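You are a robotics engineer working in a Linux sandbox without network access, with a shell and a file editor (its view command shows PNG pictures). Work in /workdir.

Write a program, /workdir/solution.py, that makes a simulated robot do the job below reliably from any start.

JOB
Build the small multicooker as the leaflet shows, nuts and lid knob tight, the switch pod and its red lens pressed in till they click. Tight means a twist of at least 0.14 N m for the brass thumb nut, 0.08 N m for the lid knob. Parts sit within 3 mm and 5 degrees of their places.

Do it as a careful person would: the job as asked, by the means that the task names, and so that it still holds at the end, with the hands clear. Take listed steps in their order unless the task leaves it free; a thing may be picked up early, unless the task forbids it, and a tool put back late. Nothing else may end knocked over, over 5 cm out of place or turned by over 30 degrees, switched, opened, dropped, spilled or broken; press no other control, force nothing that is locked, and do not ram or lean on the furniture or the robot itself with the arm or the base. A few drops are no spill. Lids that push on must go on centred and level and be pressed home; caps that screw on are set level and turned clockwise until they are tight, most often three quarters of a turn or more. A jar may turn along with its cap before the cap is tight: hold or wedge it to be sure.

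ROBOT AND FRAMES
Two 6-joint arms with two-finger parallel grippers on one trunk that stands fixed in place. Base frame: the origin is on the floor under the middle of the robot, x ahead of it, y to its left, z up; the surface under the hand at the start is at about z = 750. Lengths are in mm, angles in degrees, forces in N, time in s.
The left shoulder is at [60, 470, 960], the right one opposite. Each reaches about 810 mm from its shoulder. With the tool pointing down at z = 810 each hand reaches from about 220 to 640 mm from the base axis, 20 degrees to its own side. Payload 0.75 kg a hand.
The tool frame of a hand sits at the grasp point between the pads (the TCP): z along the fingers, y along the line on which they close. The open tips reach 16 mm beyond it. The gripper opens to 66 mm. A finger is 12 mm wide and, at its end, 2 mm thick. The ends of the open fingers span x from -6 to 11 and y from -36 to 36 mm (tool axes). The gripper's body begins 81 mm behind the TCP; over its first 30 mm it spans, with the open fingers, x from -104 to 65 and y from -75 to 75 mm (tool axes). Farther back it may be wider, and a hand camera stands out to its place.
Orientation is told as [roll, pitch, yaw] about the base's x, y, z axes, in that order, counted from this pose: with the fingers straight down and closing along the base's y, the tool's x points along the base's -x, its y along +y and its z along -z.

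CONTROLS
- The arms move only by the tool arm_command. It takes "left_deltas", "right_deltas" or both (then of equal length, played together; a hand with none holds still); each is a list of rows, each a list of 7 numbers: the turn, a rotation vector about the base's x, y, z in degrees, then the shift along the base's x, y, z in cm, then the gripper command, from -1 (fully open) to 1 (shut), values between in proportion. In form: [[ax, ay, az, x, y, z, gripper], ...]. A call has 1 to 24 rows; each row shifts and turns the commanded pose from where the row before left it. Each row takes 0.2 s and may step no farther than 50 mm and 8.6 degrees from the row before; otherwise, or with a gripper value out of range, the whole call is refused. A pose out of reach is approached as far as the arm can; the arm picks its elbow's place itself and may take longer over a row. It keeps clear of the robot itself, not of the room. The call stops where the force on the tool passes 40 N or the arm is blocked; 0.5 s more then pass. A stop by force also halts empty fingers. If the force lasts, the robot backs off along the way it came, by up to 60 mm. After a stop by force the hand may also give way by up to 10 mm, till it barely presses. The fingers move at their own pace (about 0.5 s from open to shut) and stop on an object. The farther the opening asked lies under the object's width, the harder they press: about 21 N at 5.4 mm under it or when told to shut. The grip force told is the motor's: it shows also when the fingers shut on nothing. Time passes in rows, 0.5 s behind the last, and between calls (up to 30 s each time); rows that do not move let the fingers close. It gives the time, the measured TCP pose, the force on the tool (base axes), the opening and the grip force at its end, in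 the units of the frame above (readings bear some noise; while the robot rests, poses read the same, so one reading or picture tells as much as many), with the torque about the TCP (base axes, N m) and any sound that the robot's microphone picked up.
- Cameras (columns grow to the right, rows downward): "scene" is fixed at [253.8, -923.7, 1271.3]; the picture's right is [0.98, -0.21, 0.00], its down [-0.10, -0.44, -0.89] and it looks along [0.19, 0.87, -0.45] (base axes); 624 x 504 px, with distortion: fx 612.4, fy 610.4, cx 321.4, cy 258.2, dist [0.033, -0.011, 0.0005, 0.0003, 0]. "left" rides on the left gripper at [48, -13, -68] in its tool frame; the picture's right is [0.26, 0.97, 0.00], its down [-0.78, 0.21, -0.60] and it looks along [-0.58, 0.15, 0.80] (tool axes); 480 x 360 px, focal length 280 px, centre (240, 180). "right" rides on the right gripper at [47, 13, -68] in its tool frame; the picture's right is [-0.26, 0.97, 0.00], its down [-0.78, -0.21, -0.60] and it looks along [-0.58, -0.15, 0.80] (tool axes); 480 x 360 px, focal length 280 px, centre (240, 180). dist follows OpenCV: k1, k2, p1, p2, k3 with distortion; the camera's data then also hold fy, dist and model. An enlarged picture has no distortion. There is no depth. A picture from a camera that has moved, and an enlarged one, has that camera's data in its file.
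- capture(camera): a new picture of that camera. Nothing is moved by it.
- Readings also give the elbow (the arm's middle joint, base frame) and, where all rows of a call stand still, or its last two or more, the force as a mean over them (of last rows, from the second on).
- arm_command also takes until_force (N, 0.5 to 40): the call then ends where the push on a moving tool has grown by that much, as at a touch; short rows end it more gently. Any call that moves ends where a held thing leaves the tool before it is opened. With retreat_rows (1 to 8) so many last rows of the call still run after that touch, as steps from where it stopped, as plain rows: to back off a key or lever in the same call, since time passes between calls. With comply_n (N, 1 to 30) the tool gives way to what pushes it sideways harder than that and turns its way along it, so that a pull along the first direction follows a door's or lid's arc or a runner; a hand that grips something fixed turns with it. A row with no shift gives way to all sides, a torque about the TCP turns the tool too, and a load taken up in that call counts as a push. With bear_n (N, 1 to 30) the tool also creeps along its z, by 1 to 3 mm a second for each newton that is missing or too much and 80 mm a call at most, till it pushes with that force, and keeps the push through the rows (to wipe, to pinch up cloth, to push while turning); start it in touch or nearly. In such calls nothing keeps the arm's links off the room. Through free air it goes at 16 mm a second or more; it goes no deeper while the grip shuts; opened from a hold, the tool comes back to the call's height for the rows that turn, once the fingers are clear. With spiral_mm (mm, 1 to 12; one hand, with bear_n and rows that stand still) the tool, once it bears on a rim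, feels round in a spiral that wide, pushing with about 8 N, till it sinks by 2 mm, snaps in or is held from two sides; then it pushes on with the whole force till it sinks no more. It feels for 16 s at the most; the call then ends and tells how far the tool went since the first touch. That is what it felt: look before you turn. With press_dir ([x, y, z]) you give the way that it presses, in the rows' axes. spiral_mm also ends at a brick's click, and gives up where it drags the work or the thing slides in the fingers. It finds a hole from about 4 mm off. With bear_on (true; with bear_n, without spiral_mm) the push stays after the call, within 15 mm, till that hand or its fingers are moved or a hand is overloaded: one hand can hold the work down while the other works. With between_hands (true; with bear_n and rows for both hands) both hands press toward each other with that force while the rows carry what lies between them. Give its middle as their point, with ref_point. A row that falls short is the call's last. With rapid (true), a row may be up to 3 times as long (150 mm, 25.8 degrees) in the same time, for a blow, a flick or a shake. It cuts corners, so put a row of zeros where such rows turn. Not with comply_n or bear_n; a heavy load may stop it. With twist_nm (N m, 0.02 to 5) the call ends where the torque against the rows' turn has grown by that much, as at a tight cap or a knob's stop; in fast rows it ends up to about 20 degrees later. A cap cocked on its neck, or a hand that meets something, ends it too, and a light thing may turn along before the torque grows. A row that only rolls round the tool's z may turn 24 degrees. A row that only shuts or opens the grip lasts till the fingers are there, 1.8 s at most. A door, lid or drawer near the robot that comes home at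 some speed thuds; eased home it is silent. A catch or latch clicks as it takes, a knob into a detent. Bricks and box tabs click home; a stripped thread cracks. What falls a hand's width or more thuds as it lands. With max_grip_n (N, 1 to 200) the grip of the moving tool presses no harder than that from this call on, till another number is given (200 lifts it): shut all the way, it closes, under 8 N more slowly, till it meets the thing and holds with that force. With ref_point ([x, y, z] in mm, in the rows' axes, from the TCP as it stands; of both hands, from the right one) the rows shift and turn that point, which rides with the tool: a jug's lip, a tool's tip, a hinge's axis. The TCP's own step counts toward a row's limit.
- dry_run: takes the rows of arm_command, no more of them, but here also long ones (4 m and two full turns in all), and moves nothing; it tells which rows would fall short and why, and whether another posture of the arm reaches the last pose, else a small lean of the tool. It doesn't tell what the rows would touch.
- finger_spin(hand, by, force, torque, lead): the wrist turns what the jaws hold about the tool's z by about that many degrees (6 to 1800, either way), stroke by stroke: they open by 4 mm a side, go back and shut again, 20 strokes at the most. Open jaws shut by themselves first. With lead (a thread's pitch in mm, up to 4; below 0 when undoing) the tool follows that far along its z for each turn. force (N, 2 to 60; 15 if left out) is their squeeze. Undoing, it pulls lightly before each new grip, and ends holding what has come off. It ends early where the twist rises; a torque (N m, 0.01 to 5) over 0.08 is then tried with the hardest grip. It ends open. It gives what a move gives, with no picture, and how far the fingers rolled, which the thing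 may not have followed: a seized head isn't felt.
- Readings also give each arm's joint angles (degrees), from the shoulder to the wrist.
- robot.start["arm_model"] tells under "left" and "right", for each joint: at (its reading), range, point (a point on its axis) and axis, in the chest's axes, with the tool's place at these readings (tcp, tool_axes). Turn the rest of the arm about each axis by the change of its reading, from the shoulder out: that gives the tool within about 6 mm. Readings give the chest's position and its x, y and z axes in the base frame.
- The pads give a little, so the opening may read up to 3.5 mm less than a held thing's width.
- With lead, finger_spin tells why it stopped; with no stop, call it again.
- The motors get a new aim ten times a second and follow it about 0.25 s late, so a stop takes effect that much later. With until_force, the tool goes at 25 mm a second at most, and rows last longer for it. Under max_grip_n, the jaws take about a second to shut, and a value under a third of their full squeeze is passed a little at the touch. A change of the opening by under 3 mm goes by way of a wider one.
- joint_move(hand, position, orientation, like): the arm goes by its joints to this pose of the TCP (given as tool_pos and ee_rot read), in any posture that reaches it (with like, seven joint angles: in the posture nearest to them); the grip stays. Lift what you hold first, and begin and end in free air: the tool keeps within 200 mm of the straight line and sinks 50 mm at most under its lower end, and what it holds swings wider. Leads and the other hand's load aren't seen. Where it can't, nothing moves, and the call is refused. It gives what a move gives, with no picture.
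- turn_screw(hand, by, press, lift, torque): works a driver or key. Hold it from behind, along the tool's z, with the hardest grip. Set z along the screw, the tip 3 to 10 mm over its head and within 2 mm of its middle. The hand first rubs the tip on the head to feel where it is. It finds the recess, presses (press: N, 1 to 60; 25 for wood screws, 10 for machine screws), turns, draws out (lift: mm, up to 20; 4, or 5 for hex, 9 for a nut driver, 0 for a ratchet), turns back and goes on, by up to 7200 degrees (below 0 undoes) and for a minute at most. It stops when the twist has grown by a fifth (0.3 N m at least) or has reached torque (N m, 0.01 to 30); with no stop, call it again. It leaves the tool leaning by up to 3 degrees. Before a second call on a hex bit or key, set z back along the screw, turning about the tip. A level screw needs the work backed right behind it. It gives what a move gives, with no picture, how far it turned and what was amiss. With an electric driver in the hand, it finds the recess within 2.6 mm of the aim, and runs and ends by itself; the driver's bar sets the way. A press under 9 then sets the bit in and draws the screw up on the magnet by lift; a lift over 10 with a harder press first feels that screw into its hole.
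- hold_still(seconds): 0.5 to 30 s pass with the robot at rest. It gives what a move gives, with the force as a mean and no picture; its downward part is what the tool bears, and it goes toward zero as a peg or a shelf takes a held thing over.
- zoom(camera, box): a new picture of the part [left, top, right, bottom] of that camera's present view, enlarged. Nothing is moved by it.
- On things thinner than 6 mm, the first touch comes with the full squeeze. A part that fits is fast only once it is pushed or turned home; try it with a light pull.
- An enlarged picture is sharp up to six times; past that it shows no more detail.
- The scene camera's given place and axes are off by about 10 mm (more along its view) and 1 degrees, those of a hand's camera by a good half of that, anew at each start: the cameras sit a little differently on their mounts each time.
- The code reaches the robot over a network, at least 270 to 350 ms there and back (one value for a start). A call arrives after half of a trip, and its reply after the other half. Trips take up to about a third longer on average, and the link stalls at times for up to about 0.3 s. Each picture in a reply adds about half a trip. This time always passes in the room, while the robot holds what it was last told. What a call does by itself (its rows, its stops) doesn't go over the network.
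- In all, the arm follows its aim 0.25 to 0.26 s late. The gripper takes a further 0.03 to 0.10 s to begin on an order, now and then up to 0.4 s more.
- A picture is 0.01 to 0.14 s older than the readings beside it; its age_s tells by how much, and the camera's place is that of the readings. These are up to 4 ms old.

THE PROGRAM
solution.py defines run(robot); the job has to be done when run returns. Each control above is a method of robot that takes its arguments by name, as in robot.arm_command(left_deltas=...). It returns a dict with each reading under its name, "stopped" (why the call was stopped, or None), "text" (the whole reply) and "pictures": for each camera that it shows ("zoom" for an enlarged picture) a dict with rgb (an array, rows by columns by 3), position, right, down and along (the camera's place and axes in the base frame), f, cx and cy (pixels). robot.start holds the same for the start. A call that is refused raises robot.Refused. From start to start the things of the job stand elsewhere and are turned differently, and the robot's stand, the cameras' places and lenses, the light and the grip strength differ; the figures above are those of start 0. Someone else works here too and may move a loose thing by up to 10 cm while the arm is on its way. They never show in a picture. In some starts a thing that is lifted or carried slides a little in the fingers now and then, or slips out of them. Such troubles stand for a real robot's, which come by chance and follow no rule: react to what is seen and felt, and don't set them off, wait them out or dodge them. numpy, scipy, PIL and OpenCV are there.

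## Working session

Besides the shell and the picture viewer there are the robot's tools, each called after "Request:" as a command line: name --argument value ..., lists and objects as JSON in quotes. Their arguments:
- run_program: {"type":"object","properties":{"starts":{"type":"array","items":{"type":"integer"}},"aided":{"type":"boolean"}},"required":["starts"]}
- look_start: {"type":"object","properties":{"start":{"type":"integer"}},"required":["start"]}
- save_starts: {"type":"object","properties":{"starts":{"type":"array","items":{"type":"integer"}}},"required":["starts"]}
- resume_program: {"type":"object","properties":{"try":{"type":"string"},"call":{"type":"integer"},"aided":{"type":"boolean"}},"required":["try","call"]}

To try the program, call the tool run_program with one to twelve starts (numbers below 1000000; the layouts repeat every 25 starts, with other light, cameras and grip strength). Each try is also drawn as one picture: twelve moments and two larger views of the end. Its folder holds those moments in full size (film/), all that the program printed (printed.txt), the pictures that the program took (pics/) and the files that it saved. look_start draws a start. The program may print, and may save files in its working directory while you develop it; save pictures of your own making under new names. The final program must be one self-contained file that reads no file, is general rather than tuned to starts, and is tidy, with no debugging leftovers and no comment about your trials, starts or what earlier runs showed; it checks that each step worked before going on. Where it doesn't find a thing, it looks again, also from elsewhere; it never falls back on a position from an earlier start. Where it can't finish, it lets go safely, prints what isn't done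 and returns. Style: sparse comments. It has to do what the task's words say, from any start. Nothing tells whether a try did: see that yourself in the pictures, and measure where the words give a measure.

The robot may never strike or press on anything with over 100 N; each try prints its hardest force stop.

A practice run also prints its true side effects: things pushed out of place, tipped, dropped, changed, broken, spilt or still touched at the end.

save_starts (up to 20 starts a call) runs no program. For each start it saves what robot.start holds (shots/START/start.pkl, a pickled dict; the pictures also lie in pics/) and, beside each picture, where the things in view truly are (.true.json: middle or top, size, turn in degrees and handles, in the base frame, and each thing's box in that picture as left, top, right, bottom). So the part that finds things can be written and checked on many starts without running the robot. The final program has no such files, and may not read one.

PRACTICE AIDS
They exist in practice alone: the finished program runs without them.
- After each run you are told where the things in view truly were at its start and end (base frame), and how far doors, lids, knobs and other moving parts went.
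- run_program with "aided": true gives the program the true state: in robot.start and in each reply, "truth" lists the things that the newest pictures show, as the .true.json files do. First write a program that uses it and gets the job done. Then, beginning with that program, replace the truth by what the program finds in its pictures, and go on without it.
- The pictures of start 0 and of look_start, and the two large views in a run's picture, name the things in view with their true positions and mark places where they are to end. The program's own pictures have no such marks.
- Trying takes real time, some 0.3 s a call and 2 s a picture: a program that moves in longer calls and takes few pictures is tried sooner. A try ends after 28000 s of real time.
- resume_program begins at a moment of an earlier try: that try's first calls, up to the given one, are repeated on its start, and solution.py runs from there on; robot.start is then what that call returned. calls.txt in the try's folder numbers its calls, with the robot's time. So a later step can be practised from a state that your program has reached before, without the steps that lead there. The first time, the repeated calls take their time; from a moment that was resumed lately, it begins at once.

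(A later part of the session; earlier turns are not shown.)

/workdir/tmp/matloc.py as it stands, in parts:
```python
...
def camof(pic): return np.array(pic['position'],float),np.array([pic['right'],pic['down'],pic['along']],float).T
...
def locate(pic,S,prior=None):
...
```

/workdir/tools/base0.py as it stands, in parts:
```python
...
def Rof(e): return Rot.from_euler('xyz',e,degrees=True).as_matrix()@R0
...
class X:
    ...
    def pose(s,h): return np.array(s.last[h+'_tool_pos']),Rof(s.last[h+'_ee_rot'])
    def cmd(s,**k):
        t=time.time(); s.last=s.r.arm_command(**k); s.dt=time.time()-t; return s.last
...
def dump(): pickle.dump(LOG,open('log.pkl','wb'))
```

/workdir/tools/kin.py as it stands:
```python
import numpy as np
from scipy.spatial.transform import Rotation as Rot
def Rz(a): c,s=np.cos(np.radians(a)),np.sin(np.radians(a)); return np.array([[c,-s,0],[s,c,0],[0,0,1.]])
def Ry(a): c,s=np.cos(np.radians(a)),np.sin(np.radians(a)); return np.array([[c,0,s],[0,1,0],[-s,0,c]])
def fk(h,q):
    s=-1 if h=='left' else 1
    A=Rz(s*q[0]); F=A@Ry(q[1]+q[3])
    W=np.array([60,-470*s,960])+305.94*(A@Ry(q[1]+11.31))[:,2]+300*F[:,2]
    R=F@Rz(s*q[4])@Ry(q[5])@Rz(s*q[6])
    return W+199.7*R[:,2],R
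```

```bash
cd /workdir; cat > tmp/b.py <<'E'
from matloc import *
L=pickle.load(open('runs/006_start2/log.pkl','rb'))
S=np.array([50.,50])
for e in L:
    w,n,N,s=locate(e['pic'],S); h=e['h']; e['w']=w
    c,C=camof(e['pic'])
    print(h,np.round(c),np.round(w,1),n,N,round(s,2),np.round(e['rd'][h+'_joint angles']))
pickle.dump(L,open('tmp/l6.pkl','wb'))
E
time python3 tmp/b.py
```

```text
left [ 363.  334. 1018.] [  2.5   0.2  -6.   44.7 -36.   -0.7] 383 710 0.16 [  9.   2.   0. 114.  20.  72.  61.]
left [ 336.  301. 1033.] [ 0.9  0.9 -4.9  8.1 17.6  5. ] 628 1020 0.17 [ 27.  19.   0.  92.   4. 103.   7.]
left [ 401.  174. 1026.] [  2.   -0.5  -5.1   1.6 -31.7   1.6] 630 1069 0.17 [32. 32.  0. 68. 14. 96. 44.]
left [ 376.   37. 1017.] [ 3.8 -0.7 -4.2 -1.1 17.6  1.7] 423 677 0.25 [51. 36.  0. 57. -9. 87. 90.]
left [ 411.  247. 1001.] [ 2.1  0.  -5.4 11.1 12.9  3.3] 302 546 0.22 [ 35.  20.   0.  87.   9.  72. -67.]
left [ 361.  360. 1037.] [  2.6   0.6  -5.3  10.5 -34.3   4.1] 469 707 0.2 [ 24.   2.   0. 105.   2.  71. -45.]
left [ 363.  236. 1047.] [  2.3   0.2  -5.1  13.  -37.5   4.8] 388 663 0.2 [ 42.  11.   0.  90.   2.  77. -64.]
left [ 395.  269. 1021.] [ 1.7 -0.1 -5.5 -0.3 17.6  1.5] 494 951 0.15 [19. 21.  0. 88. 17. 90. 42.]
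left [ 250.  295. 1067.] [ 2.6 -0.  -5.5  0.8 20.1  0.5] 311 557 0.17 [ 26. -13.   0. 119.  12.  82.  56.]
left [ 259.  -18. 1031.] [  2.5  -1.7  -4.    6.6 -29.8   3.8] 522 813 0.3 [64. 44.  0. 40. -2. 94. 40.]
left [ 254.   48. 1027.] [  3.1  -1.8  -4.6   4.8 -28.3   2.8] 434 658 0.28 [62. 23.  0. 76. -7. 77. 58.]
left [ 259.  195. 1073.] [  2.   -0.5  -4.8  12.7 -32.6   5. ] 568 843 0.22 [ 54.  10.   0.  89.  -0.  89. -12.]
left [ 205.  225. 1062.] [  3.3  -1.1  -5.    4.7 -26.9   1.6] 340 576 0.19 [ 52. -12.   0. 115.  -6.  75.  63.]
left [ 392.  123. 1044.] [  2.2  -0.4  -4.4  61.5 -37.4   5.1] 364 584 0.24 [ 49.  34.   0.  55.   3.  90. -52.]
left [ 244.  317. 1018.] [  1.8   0.8  -5.2  13.1 -33.4   6.1] 604 1028 0.16 [ 44.   0.   0. 116.  -7.  83. -16.]
left [ 410.   67. 1030.] [  0.  -10.2  -2.6   5.7  23.4  22.9] 232 848 0.38 [ 59.  45.   0.  44. -22.  95. -82.]
left [ 324.   50. 1031.] [ 2.  -0.8 -4.  10.4 15.1  6.3] 589 855 0.24 [ 59.  46.   0.  39.  -2. 100. -21.]
left [ 341.  148. 1060.] [  2.9  -1.   -4.6   5.  -29.5   2.5] 325 539 0.26 [45. 21.  0. 74. -2. 84. 25.]
left [ 320.  171. 1022.] [  2.2  -0.9  -5.9  -2.5 -31.8  -0.2] 473 905 0.2 [ 35.  11.   0. 102.  23.  74.  71.]
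left [ 264.    3. 1014.] [  2.3  -1.6  -4.6   5.7 -29.8   3.3] 480 853 0.3 [61. 39.  0. 53.  4. 90. 46.]
left [ 248.  121. 1028.] [  1.7  -0.8  -5.2   8.5 -29.7   3.8] 594 1030 0.24 [55. 22.  0. 82.  7. 90. 26.]
left [ 353.  328. 1061.] [ 2.   0.8 -4.8  9.9 16.7  5.3] 787 1162 0.21 [ 28.  10.   0.  93.  -4.  91. -22.]
right [ 313. -261. 1064.] [-0.1  2.  -2.5  0.7 11.1 -1.7] 870 1131 0.24 [ 44.   3.   0.  98.   2.  79. -50.]
right [ 392. -237. 1068.] [-0.2  1.5 -2.7  1.9 11.4 -2.1] 1043 1414 0.23 [ 39.  24.   0.  70.  -7.  97. -32.]
right [ 244. -152. 1010.] [-0.4  2.  -2.4  7.1 10.5 -0.3] 1114 1453 0.2 [ 49.  10.   0. 102.  10.  76.  58.]
right [ 358.  -39. 1016.] [ 0.   1.9 -2.5  7.7 10.6  0.6] 720 999 0.18 [51. 40.  0. 49. -2. 88. 49.]
right [ 311. -385. 1051.] [-0.2  1.4 -2.8  1.  14.3 -2.7] 452 613 0.27 [ 24.  -2.   0. 110.  -4.  83. -30.]
right [ 259. -122. 1052.] [ 0.1  1.8 -2.8  9.4 10.5  0.2] 647 929 0.26 [57. 10.  0. 90. -9. 76. 60.]
right [ 403. -158. 1019.] [ 0.3  0.4 -3.   1.4  6.7 -2. ] 1252 1733 0.22 [ 54.  38.   0.  64. -28.  98. -60.]
right [ 300. -412. 1016.] [ 0.   1.6 -2.9  0.4 13.4 -3.3] 735 957 0.27 [ 25.  -8.   0. 123.  -7.  70. -54.]
right [ 414. -231. 1028.] [-0.2  0.5 -2.8  1.   9.5 -1.8] 927 1287 0.19 [ 42.  36.   0.  64. -21. 106. -39.]
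right [ 342. -106. 1031.] [-0.7  2.1 -1.8  6.5 10.1 -0.2] 1224 1628 0.21 [41. 30.  0. 70. 20. 95. 58.]
right [ 344. -171. 1050.] [-0.1  2.1 -2.4  2.9 12.4 -0. ] 822 1204 0.26 [ 46.  20.   0.  76.   3.  81. -21.]
right [ 393. -233. 1033.] [-0.1  0.9 -2.9  0.9 10.  -2.2] 1245 1638 0.22 [ 43.  27.   0.  75. -15.  94. -43.]
right [ 251. -395. 1038.] [-0.2  1.4 -2.9  0.9 12.8 -2.9] 746 953 0.26 [ 33. -14.   0. 125.  -8.  78. -41.]
right [ 265. -355. 1016.] [ -0.8   1.4  -2.5 -46.6  13.2  -1.4] 326 433 0.13 [ 27.   4.   0. 116.  -1.  90.  -1.]
right [ 408.  -67. 1005.] [-0.5  2.4 -1.6  6.6  9.7 -0.3] 1257 1728 0.2 [38. 42.  0. 55. 25. 92. 72.]
right [ 326. -238. 1017.] [-0.3  2.1 -2.4 -0.9  9.2 -1.4] 687 874 0.21 [ 46.   6.   0. 103.   8.  73. -90.]
right [ 411. -249. 1072.] [ 0.4  0.3 -3.1  0.8  6.4 -3.6] 888 1182 0.23 [ 46.  22.   0.  80. -31.  93. -64.]
right [ 261. -135. 1008.] [-0.6  0.9 -2.6  2.7 10.2  1. ] 1446 1782 0.22 [ 61.  30.   0.  76.  -7.  98. -14.]
right [ 303. -128.  990.] [-0.3  1.7 -2.7  1.5 10.1  0.3] 1069 1442 0.24 [ 59.  26.   0.  80.  -3.  78. -40.]
right [ 341. -279. 1017.] [  -76.8  -133.2   -33.2   142.3  -168.7 -1183.9] 58 318 0.53 [ 28.  -1.   0. 112.  -4.  71.  89.]
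right [ 353. -224. 1022.] [ 0.3  1.5 -2.9  4.7  3.  -3.8] 365 437 0.19 [ 44.  -2.   0. 113.  -8.  67. 175.]
right [ 272. -333. 1054.] [-0.1  2.3 -1.8  5.  12.6 -2.2] 289 302 0.11 [ 12.  -7.   0. 121.  24.  88.  46.]
real	0m18.666s
user	0m18.757s
sys	0m0.500s
```

```bash
cd /workdir; cat > tmp/c.py <<'E'
from matloc import *
from base0 import Rof
np.set_printoptions(suppress=True,linewidth=200)
L=pickle.load(open('tmp/l6.pkl','rb'))
def frames(h,q):
    s=-1 if h=='left' else 1
    A=Rz(s*q[0]); F=A@Ry(q[1]+q[3]); S=np.array([60,-470*s,960.])
    E=S+305.94*(A@Ry(q[1]+11.31))[:,2]; W=E+300*F[:,2]
    G=F@Rz(s*q[4]); R=G@Ry(q[5])@Rz(s*q[6])
    T=W+199.7*R[:,2]
    ax=np.array([[0,0,s],A[:,1],A[:,1],s*F[:,2],G[:,1],s*R[:,2]]); pt=np.array([S,S,E,W,W,W])
    return ax,pt,T,R,S,E,W
def grav(h,q):
    ax,pt,T,R,S,E,W=frames(h,q)
    ms=[(0.8,(S+E)/2,1),(0.8,(E+W)/2,2),(0.9,W+R[:,2]*80,5)]
    return np.array([sum(np.dot(np.cross((c-pt[j])/1000,[0,0,-9.81*m]),ax[j]) for m,c,k in ms if j<=k) for j in range(6)])
for h in('left','right'):
  E=[e for e in L if e['h']==h]
  qs=[np.array(e['rd'][h+'_joint angles']) for e in E]
  for mode in('off','off+grav','off+grav+back','off+grav+back+gain'):
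    A=[];b=[]
    for i,e in enumerate(E):
        w=e['w'].copy()
        if abs(w[1])>8 or i==0: continue
        c,C=camof(e['pic']); q=qs[i]; ax,pt,T,R,*_=frames(h,q)
        J=np.array([np.r_[a,np.radians(1)*np.cross(a,c-p)] for a,p in zip(ax,pt)]).T
        M=np.zeros((6,6)); M[:3,:3]=R; M[3:,3:]=R
        G=np.zeros((6,2)); G[3,0]=G[4,1]=1
        cols=[J,M[:,[0,1,3,4,5]],G]
        q6=q[[0,1,3,4,5,6]]
        if 'grav' in mode: cols.append((J*grav(h,q))[:,1:5])
        if 'back' in mode: cols.append(J*np.sign((q-qs[i-1])[[0,1,3,4,5,6]]))
        if 'gain' in mode: cols.append(J*(q6-[40,20,80,0,85,0])/57.3)
        w[3]=(w[3]+20)%50-20; w[4]=(w[4]+10)%50-10
        sc=np.array([5,5,5,1,1,1.])[:,None]
        A.append(np.hstack(cols)*sc); b.append(w*sc[:,0])
    A=np.vstack(A); b=np.concatenate(b); n=A.shape[1]
    x=np.linalg.solve(A.T@A+np.eye(n)*0.01,A.T@b); r=(b-A@x).reshape(-1,6)/sc[:,0]
    print(h,mode,np.round(x,2),'\n   rms',np.round(r.std(0),2),'max',np.round(np.abs(r).max(0),2))
E
python3 tmp/c.py
```

```text
left off [ 1.03 -0.35  0.49 -2.38  1.85 -3.44  0.03 -0.66 -0.2   3.25 -2.6  10.8  10.65] 
   rms [0.15 0.09 0.09 0.49 0.44 0.61] max [0.29 0.2  0.15 1.13 1.14 1.09]
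left off+grav [ 0.98 -0.07  0.93 -2.35  1.91 -3.49  0.02 -0.66 -0.08  3.26 -2.57 10.27 10.65 -0.03 -0.16  0.69  0.03] 
   rms [0.12 0.1  0.09 0.45 0.46 0.53] max [0.28 0.2  0.16 1.06 1.05 0.88]
left off+grav+back [ 0.98  0.    0.88 -2.34  1.86 -3.49  0.03 -0.63  0.06  3.25 -2.66 10.41 10.58 -0.04 -0.13  1.02  0.04 -0.02  0.02 -0.03  0.05 -0.02 -0.01] 
   rms [0.11 0.09 0.08 0.43 0.48 0.55] max [0.22 0.2  0.15 0.92 1.02 1.06]
left off+grav+back+gain [ 1.02 -0.67  1.42 -2.33  1.69 -3.47  0.02 -0.61  0.13  3.27 -3.77 10.03 11.01  0.08 -0.27  0.11 -0.02 -0.01  0.03 -0.01  0.06 -0.    0.   -0.25 -0.78 -0.09 -0.58 -0.14 -0.02] 
   rms [0.1  0.09 0.07 0.37 0.51 0.48] max [0.21 0.2  0.14 0.86 1.12 1.01]
right off [-0.13 -0.53  0.15  1.24  1.73  2.18 -0.05  0.07 -3.11  0.68  5.15  8.54 10.54] 
   rms [0.2  0.07 0.08 0.5  0.34 0.77] max [0.43 0.2  0.2  1.26 0.97 1.5 ]
right off+grav [-0.14 -0.41  1.06  1.23  1.77  2.17 -0.04  0.13 -2.93  0.69  5.21  8.35 10.43 -0.01 -0.29  0.57  0.25] 
   rms [0.17 0.1  0.08 0.46 0.28 0.74] max [0.33 0.25 0.2  1.16 0.6  1.54]
right off+grav+back [-0.15 -0.36  0.95  1.23  1.8   2.17 -0.04  0.14 -2.86  0.69  5.26  8.17 10.35 -0.01 -0.27  0.54  0.22 -0.02  0.03  0.05 -0.02  0.01 -0.03] 
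   rms [0.17 0.1  0.07 0.43 0.28 0.73] max [0.32 0.24 0.15 0.94 0.65 1.57]
right off+grav+back+gain [-0.15  0.04  0.88  1.23  1.75  2.16 -0.04  0.14 -2.87  0.7   5.16  8.04 10.37 -0.07 -0.25 -1.7   0.   -0.01  0.03  0.06 -0.02  0.02 -0.03 -0.12  0.27 -0.09 -1.47 -0.23  0.01] 
   rms [0.16 0.1  0.07 0.42 0.3  0.71] max [0.32 0.25 0.15 0.96 0.61 1.59]
```

```bash
cd /workdir; df -h . | tail -1; python3 - <<'E'
import sys; sys.path.insert(0,'tools')
import pickle,numpy as np
from base0 import *
from kin import fk
np.set_printoptions(suppress=True,precision=2,linewidth=200)
for s in range(0,12,2):
    d=pickle.load(open(f'shots/{s}/start.pkl','rb'))
    o=[]
    for h in('left','right'):
        R=Rof(d[h+'_ee_rot']); pic=d['pictures'][h]; C=np.array([pic['right'],pic['down'],pic['along']]).T
        o+=[R.T@(pic['position']-d[h+'_tool_pos']),Rot.from_matrix(R.T@C).as_euler('ZYX',degrees=True)]
    print(s,*o)
E
```

```text
/dev/vda        252G  1.5G   80G   2% /
0 [ 48.26 -12.54 -68.8 ] [ 75.17  -0.04 -36.68] [ 47.86  13.5  -66.96] [104.85   0.02 -36.65]
2 [ 47.31 -12.89 -68.56] [ 75.15  -0.03 -36.71] [ 47.5   11.89 -67.36] [104.8    0.   -36.73]
4 [ 47.56 -12.14 -68.4 ] [ 75.16   0.13 -36.57] [ 46.76  12.58 -67.29] [104.75   0.   -36.46]
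6 [ 47.55 -12.39 -68.6 ] [ 75.23  -0.02 -36.67] [ 46.96  12.41 -67.58] [104.91   0.07 -36.66]
8 [ 47.48 -12.73 -68.5 ] [ 75.09   0.04 -36.72] [ 47.01  12.13 -66.95] [104.86   0.14 -36.68]
10 [ 47.11 -12.59 -68.56] [ 75.24  -0.04 -36.69] [ 46.18  11.92 -66.06] [104.84   0.01 -36.75]
```

```bash
cd /workdir; mkdir -p src; cat > src/a_geom.py <<'E'
"""Builds the small multicooker with two arms, guided by the hand cameras."""
import itertools

import cv2
import numpy as np
from scipy.spatial.transform import Rotation

MAT_Z, TABLE_Z = 762.0, 750.0
EX, EY, EZ = np.eye(3)


# ---------------------------------------------------------------- poses

def rot(axis, degrees):
    """Rotation matrices about x (0), y (1) or z (2), for one angle or an array of them."""
    a = np.radians(degrees)
    i, j = (axis + 1) % 3, (axis + 2) % 3
    R = np.zeros(np.shape(a) + (3, 3))
    R[..., axis, axis] = 1
    R[..., i, i] = R[..., j, j] = np.cos(a)
    R[..., j, i] = np.sin(a)
    R[..., i, j] = -np.sin(a)
    return R


def rotvec(degrees):
    return cv2.Rodrigues(np.radians(np.asarray(degrees, float)))[0]


def turn_of(R):
    return Rotation.from_matrix(R).as_rotvec(degrees=True)


def pose(p=(0, 0, 0), R=np.eye(3)):
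    p = np.asarray(p, float)
    T = np.zeros(np.broadcast_shapes(p.shape[:-1], R.shape[:-2]) + (4, 4))
    T[..., :3, :3], T[..., :3, 3], T[..., 3, 3] = R, p, 1
    return T


def inv(T):
    R = np.swapaxes(T[..., :3, :3], -1, -2)
    return pose(-(R @ T[..., :3, 3:])[..., 0], R)


def apply(T, points):
    return np.asarray(points, float) @ np.swapaxes(T[..., :3, :3], -1, -2) + (
        T[..., None, :3, 3] if T.ndim > 2 else T[:3, 3])


def shifted(T, offset):
    return pose(T[..., :3, 3] + offset, T[..., :3, :3])


def nudged(T, step, pivot=None):
    """T turned by step[:3] (degrees) about the pivot, then shifted by step[3:]."""
    pivot = T[:3, 3] if pivot is None else pivot
    R = rotvec(step[:3])
    return pose(R @ (T[:3, 3] - pivot) + pivot + step[3:], R @ T[:3, :3])


def gap(A, B):
    """The turn and the shift that lead from A to B."""
    return np.r_[turn_of(B[:3, :3] @ A[:3, :3].T), B[:3, 3] - A[:3, 3]]


def norm(v):
    return np.sqrt(np.sum(np.square(v), axis=-1))


def unit(v):
    return v / np.maximum(norm(v), 1e-9)[..., None]


def wrap(degrees, period=360.0):
    return (degrees + period / 2) % period - period / 2


def heading(v):
    return np.degrees(np.arctan2(v[..., 1], v[..., 0]))


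def tilt_of(T):
    return np.degrees(np.arccos(np.clip(T[..., 2, 2], -1, 1)))


def tool_axes(yaw, lean=0.0):
    """Fingers down, closing across the heading `yaw`, their tips leaning that way by `lean`."""
    return rot(2, yaw) @ rot(1, 180.0 - np.asarray(lean, float))


# ---------------------------------------------------------------- kinematics

UPPER, UPPER_BEND, FORE, HAND = 305.94, 11.31, 300.0, 199.7
JOINT_LOW = np.array([-170, -100, 14, -170, 8, -172.0])
JOINT_HIGH = np.array([170, 69, 172, 170, 123, 172.0])


class Chain:
    """The six joints of one arm; the left one is the mirror image of the right."""

    def __init__(self, side, shoulder):
        self.side, self.shoulder = side, np.asarray(shoulder, float)

    def links(self, q):
        q = np.moveaxis(np.asarray(q, float), -1, 0)
        waist = rot(2, self.side * q[0])
        fore = waist @ rot(1, q[1] + q[2])
        elbow = self.shoulder + UPPER * (waist @ rot(1, q[1] + UPPER_BEND))[..., 2]
        wrist = elbow + FORE * fore[..., 2]
        rolled = fore @ rot(2, self.side * q[3])
        R = rolled @ rot(1, q[4]) @ rot(2, self.side * q[5])
        return waist, fore, rolled, elbow, wrist, pose(wrist + HAND * R[..., 2], R)

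    def forward(self, q):
        return self.links(q)[-1]

    def inverse(self, T):
        """Joint angles for the tool poses T; an arm too short gets an elbow angle under its limit."""
        R = T[..., :3, :3]
        d = T[..., :3, 3] - HAND * R[..., 2] - self.shoulder
        reach = norm(d)
        bend = np.arccos(np.clip((reach ** 2 - UPPER ** 2 - FORE ** 2) / (2 * UPPER * FORE), -1, 1))
        upper = np.arctan2(norm(d[..., :2]), d[..., 2]) - np.arctan2(FORE * np.sin(bend), UPPER + FORE * np.cos(bend))
        waist, lift, elbow = heading(d), np.degrees(upper) - UPPER_BEND, np.degrees(bend) + UPPER_BEND
        M = np.swapaxes(rot(2, waist) @ rot(1, lift + elbow), -1, -2) @ R
        roll, spin = heading(M[..., :, 2]), np.degrees(np.arctan2(M[..., 2, 1], -M[..., 2, 0]))
        return np.stack([self.side * waist, lift, elbow, self.side * roll, tilt_of(M), self.side * spin], -1)

    def jacobian(self, q, point):
        """Turn (degrees) and shift of `point` (mm) per degree of each joint, and the joints' load."""
        waist, fore, rolled, elbow, wrist, T = self.links(q)
        axes = np.array([self.side * EZ, waist[:, 1], waist[:, 1], self.side * fore[:, 2], rolled[:, 1],
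                         self.side * T[:3, 2]])
        pivots = np.array([self.shoulder, self.shoulder, elbow, wrist, wrist, wrist])
        masses = [(0.8, (self.shoulder + elbow) / 2, 2), (0.8, (elbow + wrist) / 2, 3), (0.9, wrist + 80 * T[:3, 2], 6)]
        load = sum(-0.00981 * m * (np.arange(6) < n) * np.sum(np.cross(c - pivots, EZ) * axes, 1) for m, c, n in masses)
        return np.c_[axes, np.radians(np.cross(axes, point - pivots))].T, load
E
cat > tools/x1.py <<'E'
import pickle,time
LOG=[]
SH={'left':[60,470,960],'right':[60,-470,960]}
CH={'left':Chain(-1,SH['left']),'right':Chain(1,SH['right'])}
MOUNT={'left':pose([47.5,-12.6,-68.4],rot(2,75.17)@rot(0,-36.66)),'right':pose([47.1,12.4,-67.1],rot(2,104.83)@rot(0,-36.66))}
def readpose(r,h):
    e=r[h+'_ee_rot']; return pose(r[h+'_tool_pos'],rot(2,e[2])@rot(1,e[1])@rot(0,e[0])@rot(1,180))
def slim(r): return {k:v for k,v in r.items() if k not in('pictures','text','arm_model')}
class X:
    def __init__(s,robot):
        s.r=robot; s.last=robot.start; s.cmd={h:readpose(s.last,h) for h in CH}; s.g={h:-1. for h in CH}
    def rows(s,h,Ts):
        out=[]
        for T in Ts:
            d=gap(s.cmd[h],T); out.append([*map(float,d[:3]),*map(float,d[3:]/10),s.g[h]]); s.cmd[h]=T
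        return out
    def move(s,goals,step=45,pad=0,**k):
        n=1; Q={}
        for h,T in goals.items():
            q0,q1=CH[h].inverse(s.cmd[h]),CH[h].inverse(T); Q[h]=(q0,q1)
            P=CH[h].forward(q0+np.linspace(0,1,21)[:,None]*(q1-q0)); G=np.array([gap(a,b) for a,b in zip(P,P[1:])])
            n=max(n,int(np.ceil(20*max(norm(G[:,3:]).max()/step,norm(G[:,:3]).max()/8.3))))
        R={h:s.rows(h,list(CH[h].forward(q0+np.linspace(0,1,n+1)[1:,None]*(q1-q0)))+[goals[h]]*pad) for h,(q0,q1) in Q.items()}
        for i in range(0,n+pad,24):
            s.last=s.r.arm_command(**{h+'_deltas':v[i:i+24] for h,v in R.items()},**k)
            if s.last['stopped']: print(s.last['stopped'])
        LOG.append(dict(kind='move',cmd=dict(s.cmd),rd=slim(s.last)))
    def snap(s,h,box=None):
        r=s.r.capture(camera=h) if box is None else s.r.zoom(camera=h,box=box)
        p=list(r['pictures'].values())[0]
        LOG.append(dict(kind='pic',h=h,pic=p,rd=slim(s.last)))
    def still(s,t=0.5):
        s.last=s.r.hold_still(seconds=t); LOG.append(dict(kind='still',cmd=dict(s.cmd),rd=slim(s.last)))
def view(h,x,y,z,az,tilt):
    sg=1 if h=='left' else -1
    C=pose([x,sg*y,z],rot(2,sg*az)@rot(1,180-tilt)@rot(2,90))
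    return C@inv(MOUNT[h])
VIEWS=[(290,420,1050,5,22),(290,220,1060,0,22),(300,30,1040,-10,28),(500,150,1050,60,22),(560,480,1050,-70,15),(620,230,1040,-140,8),(600,480,1050,130,8)]
E
cat src/a_geom.py tools/x1.py > tmp/t.py; cat >> tmp/t.py <<'E'
np.set_printoptions(suppress=True,precision=0)
for h in CH:
    for v in VIEWS:
        T=view(h,*v); print(h,v,T[:3,3],CH[h].inverse(T),np.abs(CH[h].forward(CH[h].inverse(T))-T).max().round(2))
print(np.round(MOUNT['left'][:3,:3].T*100))
E
python3 tmp/t.py
```

```text
left (290, 420, 1050, 5, 22) [320. 423. 971.] [  8.  -6. 115.   3.  85.  -3.] 0.0
left (290, 220, 1060, 0, 22) [320. 220. 981.] [39.  9. 95.  9. 88. 23.] 0.0
left (300, 30, 1040, -10, 28) [338.  23. 965.] [ 56.  43.  43.   6. 100.  32.] 0.0
left (500, 150, 1050, 60, 22) [515. 176. 971.] [27. 41. 46. 15. 94. 74.] 0.0
left (560, 480, 1050, -70, 15) [567. 461. 968.] [  8.  40.  50. -19. 100. -78.] 0.0
left (620, 230, 1040, -140, 8) [612. 223. 956.] [  33.   51.   33.  -27.   87. -123.] 0.0
left (600, 480, 1050, 130, 8) [593. 488. 966.] [-11.  26.  75.  27.  66.  96.] 0.0
right (290, 420, 1050, 5, 22) [ 320. -423.  973.] [  8.  -6. 115.   3.  85.  -3.] 0.0
right (290, 220, 1060, 0, 22) [ 320. -220.  983.] [39.  9. 94.  9. 88. 23.] 0.0
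right (300, 30, 1040, -10, 28) [337. -23. 966.] [ 56.  43.  43.   6. 101.  32.] 0.0
right (500, 150, 1050, 60, 22) [ 515. -176.  973.] [28. 41. 45. 15. 94. 74.] 0.0
right (560, 480, 1050, -70, 15) [ 567. -461.  970.] [  8.  40.  50. -19. 101. -78.] 0.0
right (620, 230, 1040, -140, 8) [ 612. -223.  958.] [  33.   51.   33.  -27.   87. -123.] 0.0
right (600, 480, 1050, 130, 8) [ 593. -488.  968.] [-11.  26.  75.  27.  66.  96.] 0.0
[[ 26.  97.   0.]
 [-78.  21. -60.]
 [-58.  15.  80.]]
```

```bash
cd /workdir; cat src/a_geom.py tools/x1.py > solution.py; cat >> solution.py <<'E'
def run(robot):
    t0=time.time()
    x=X(robot)
    LOG.append(dict(kind='start',rd=slim(robot.start),pics=robot.start['pictures']))
    for a,b in[(0,2),(1,1),(2,0),(3,4),(5,6),(4,3),(6,5)]:
        x.move({'left':view('left',*VIEWS[a]),'right':view('right',*VIEWS[b])},pad=2)
        x.snap('left'); x.snap('right'); x.still()
    rng=np.random.default_rng(0)
    H={'left':pose([450,250,930],tool_axes(-30)),'right':pose([450,-250,930],tool_axes(30))}
    x.move(H); x.still(1.0)
    for i in range(14):
        sc=[1,1,2,2,4,8,1][i%7]
        G={h:nudged(H[h],np.r_[rng.normal(0,0.25*sc,3),rng.normal(0,1.5*sc,3)]) for h in H}
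        x.move(G,step=5); 
        if i%3==0: x.still(1.0)
    pickle.dump(LOG,open('log.pkl','wb'))
    print('real',round(time.time()-t0),time.strftime('%X'))
E
```

```text
(no output)
```

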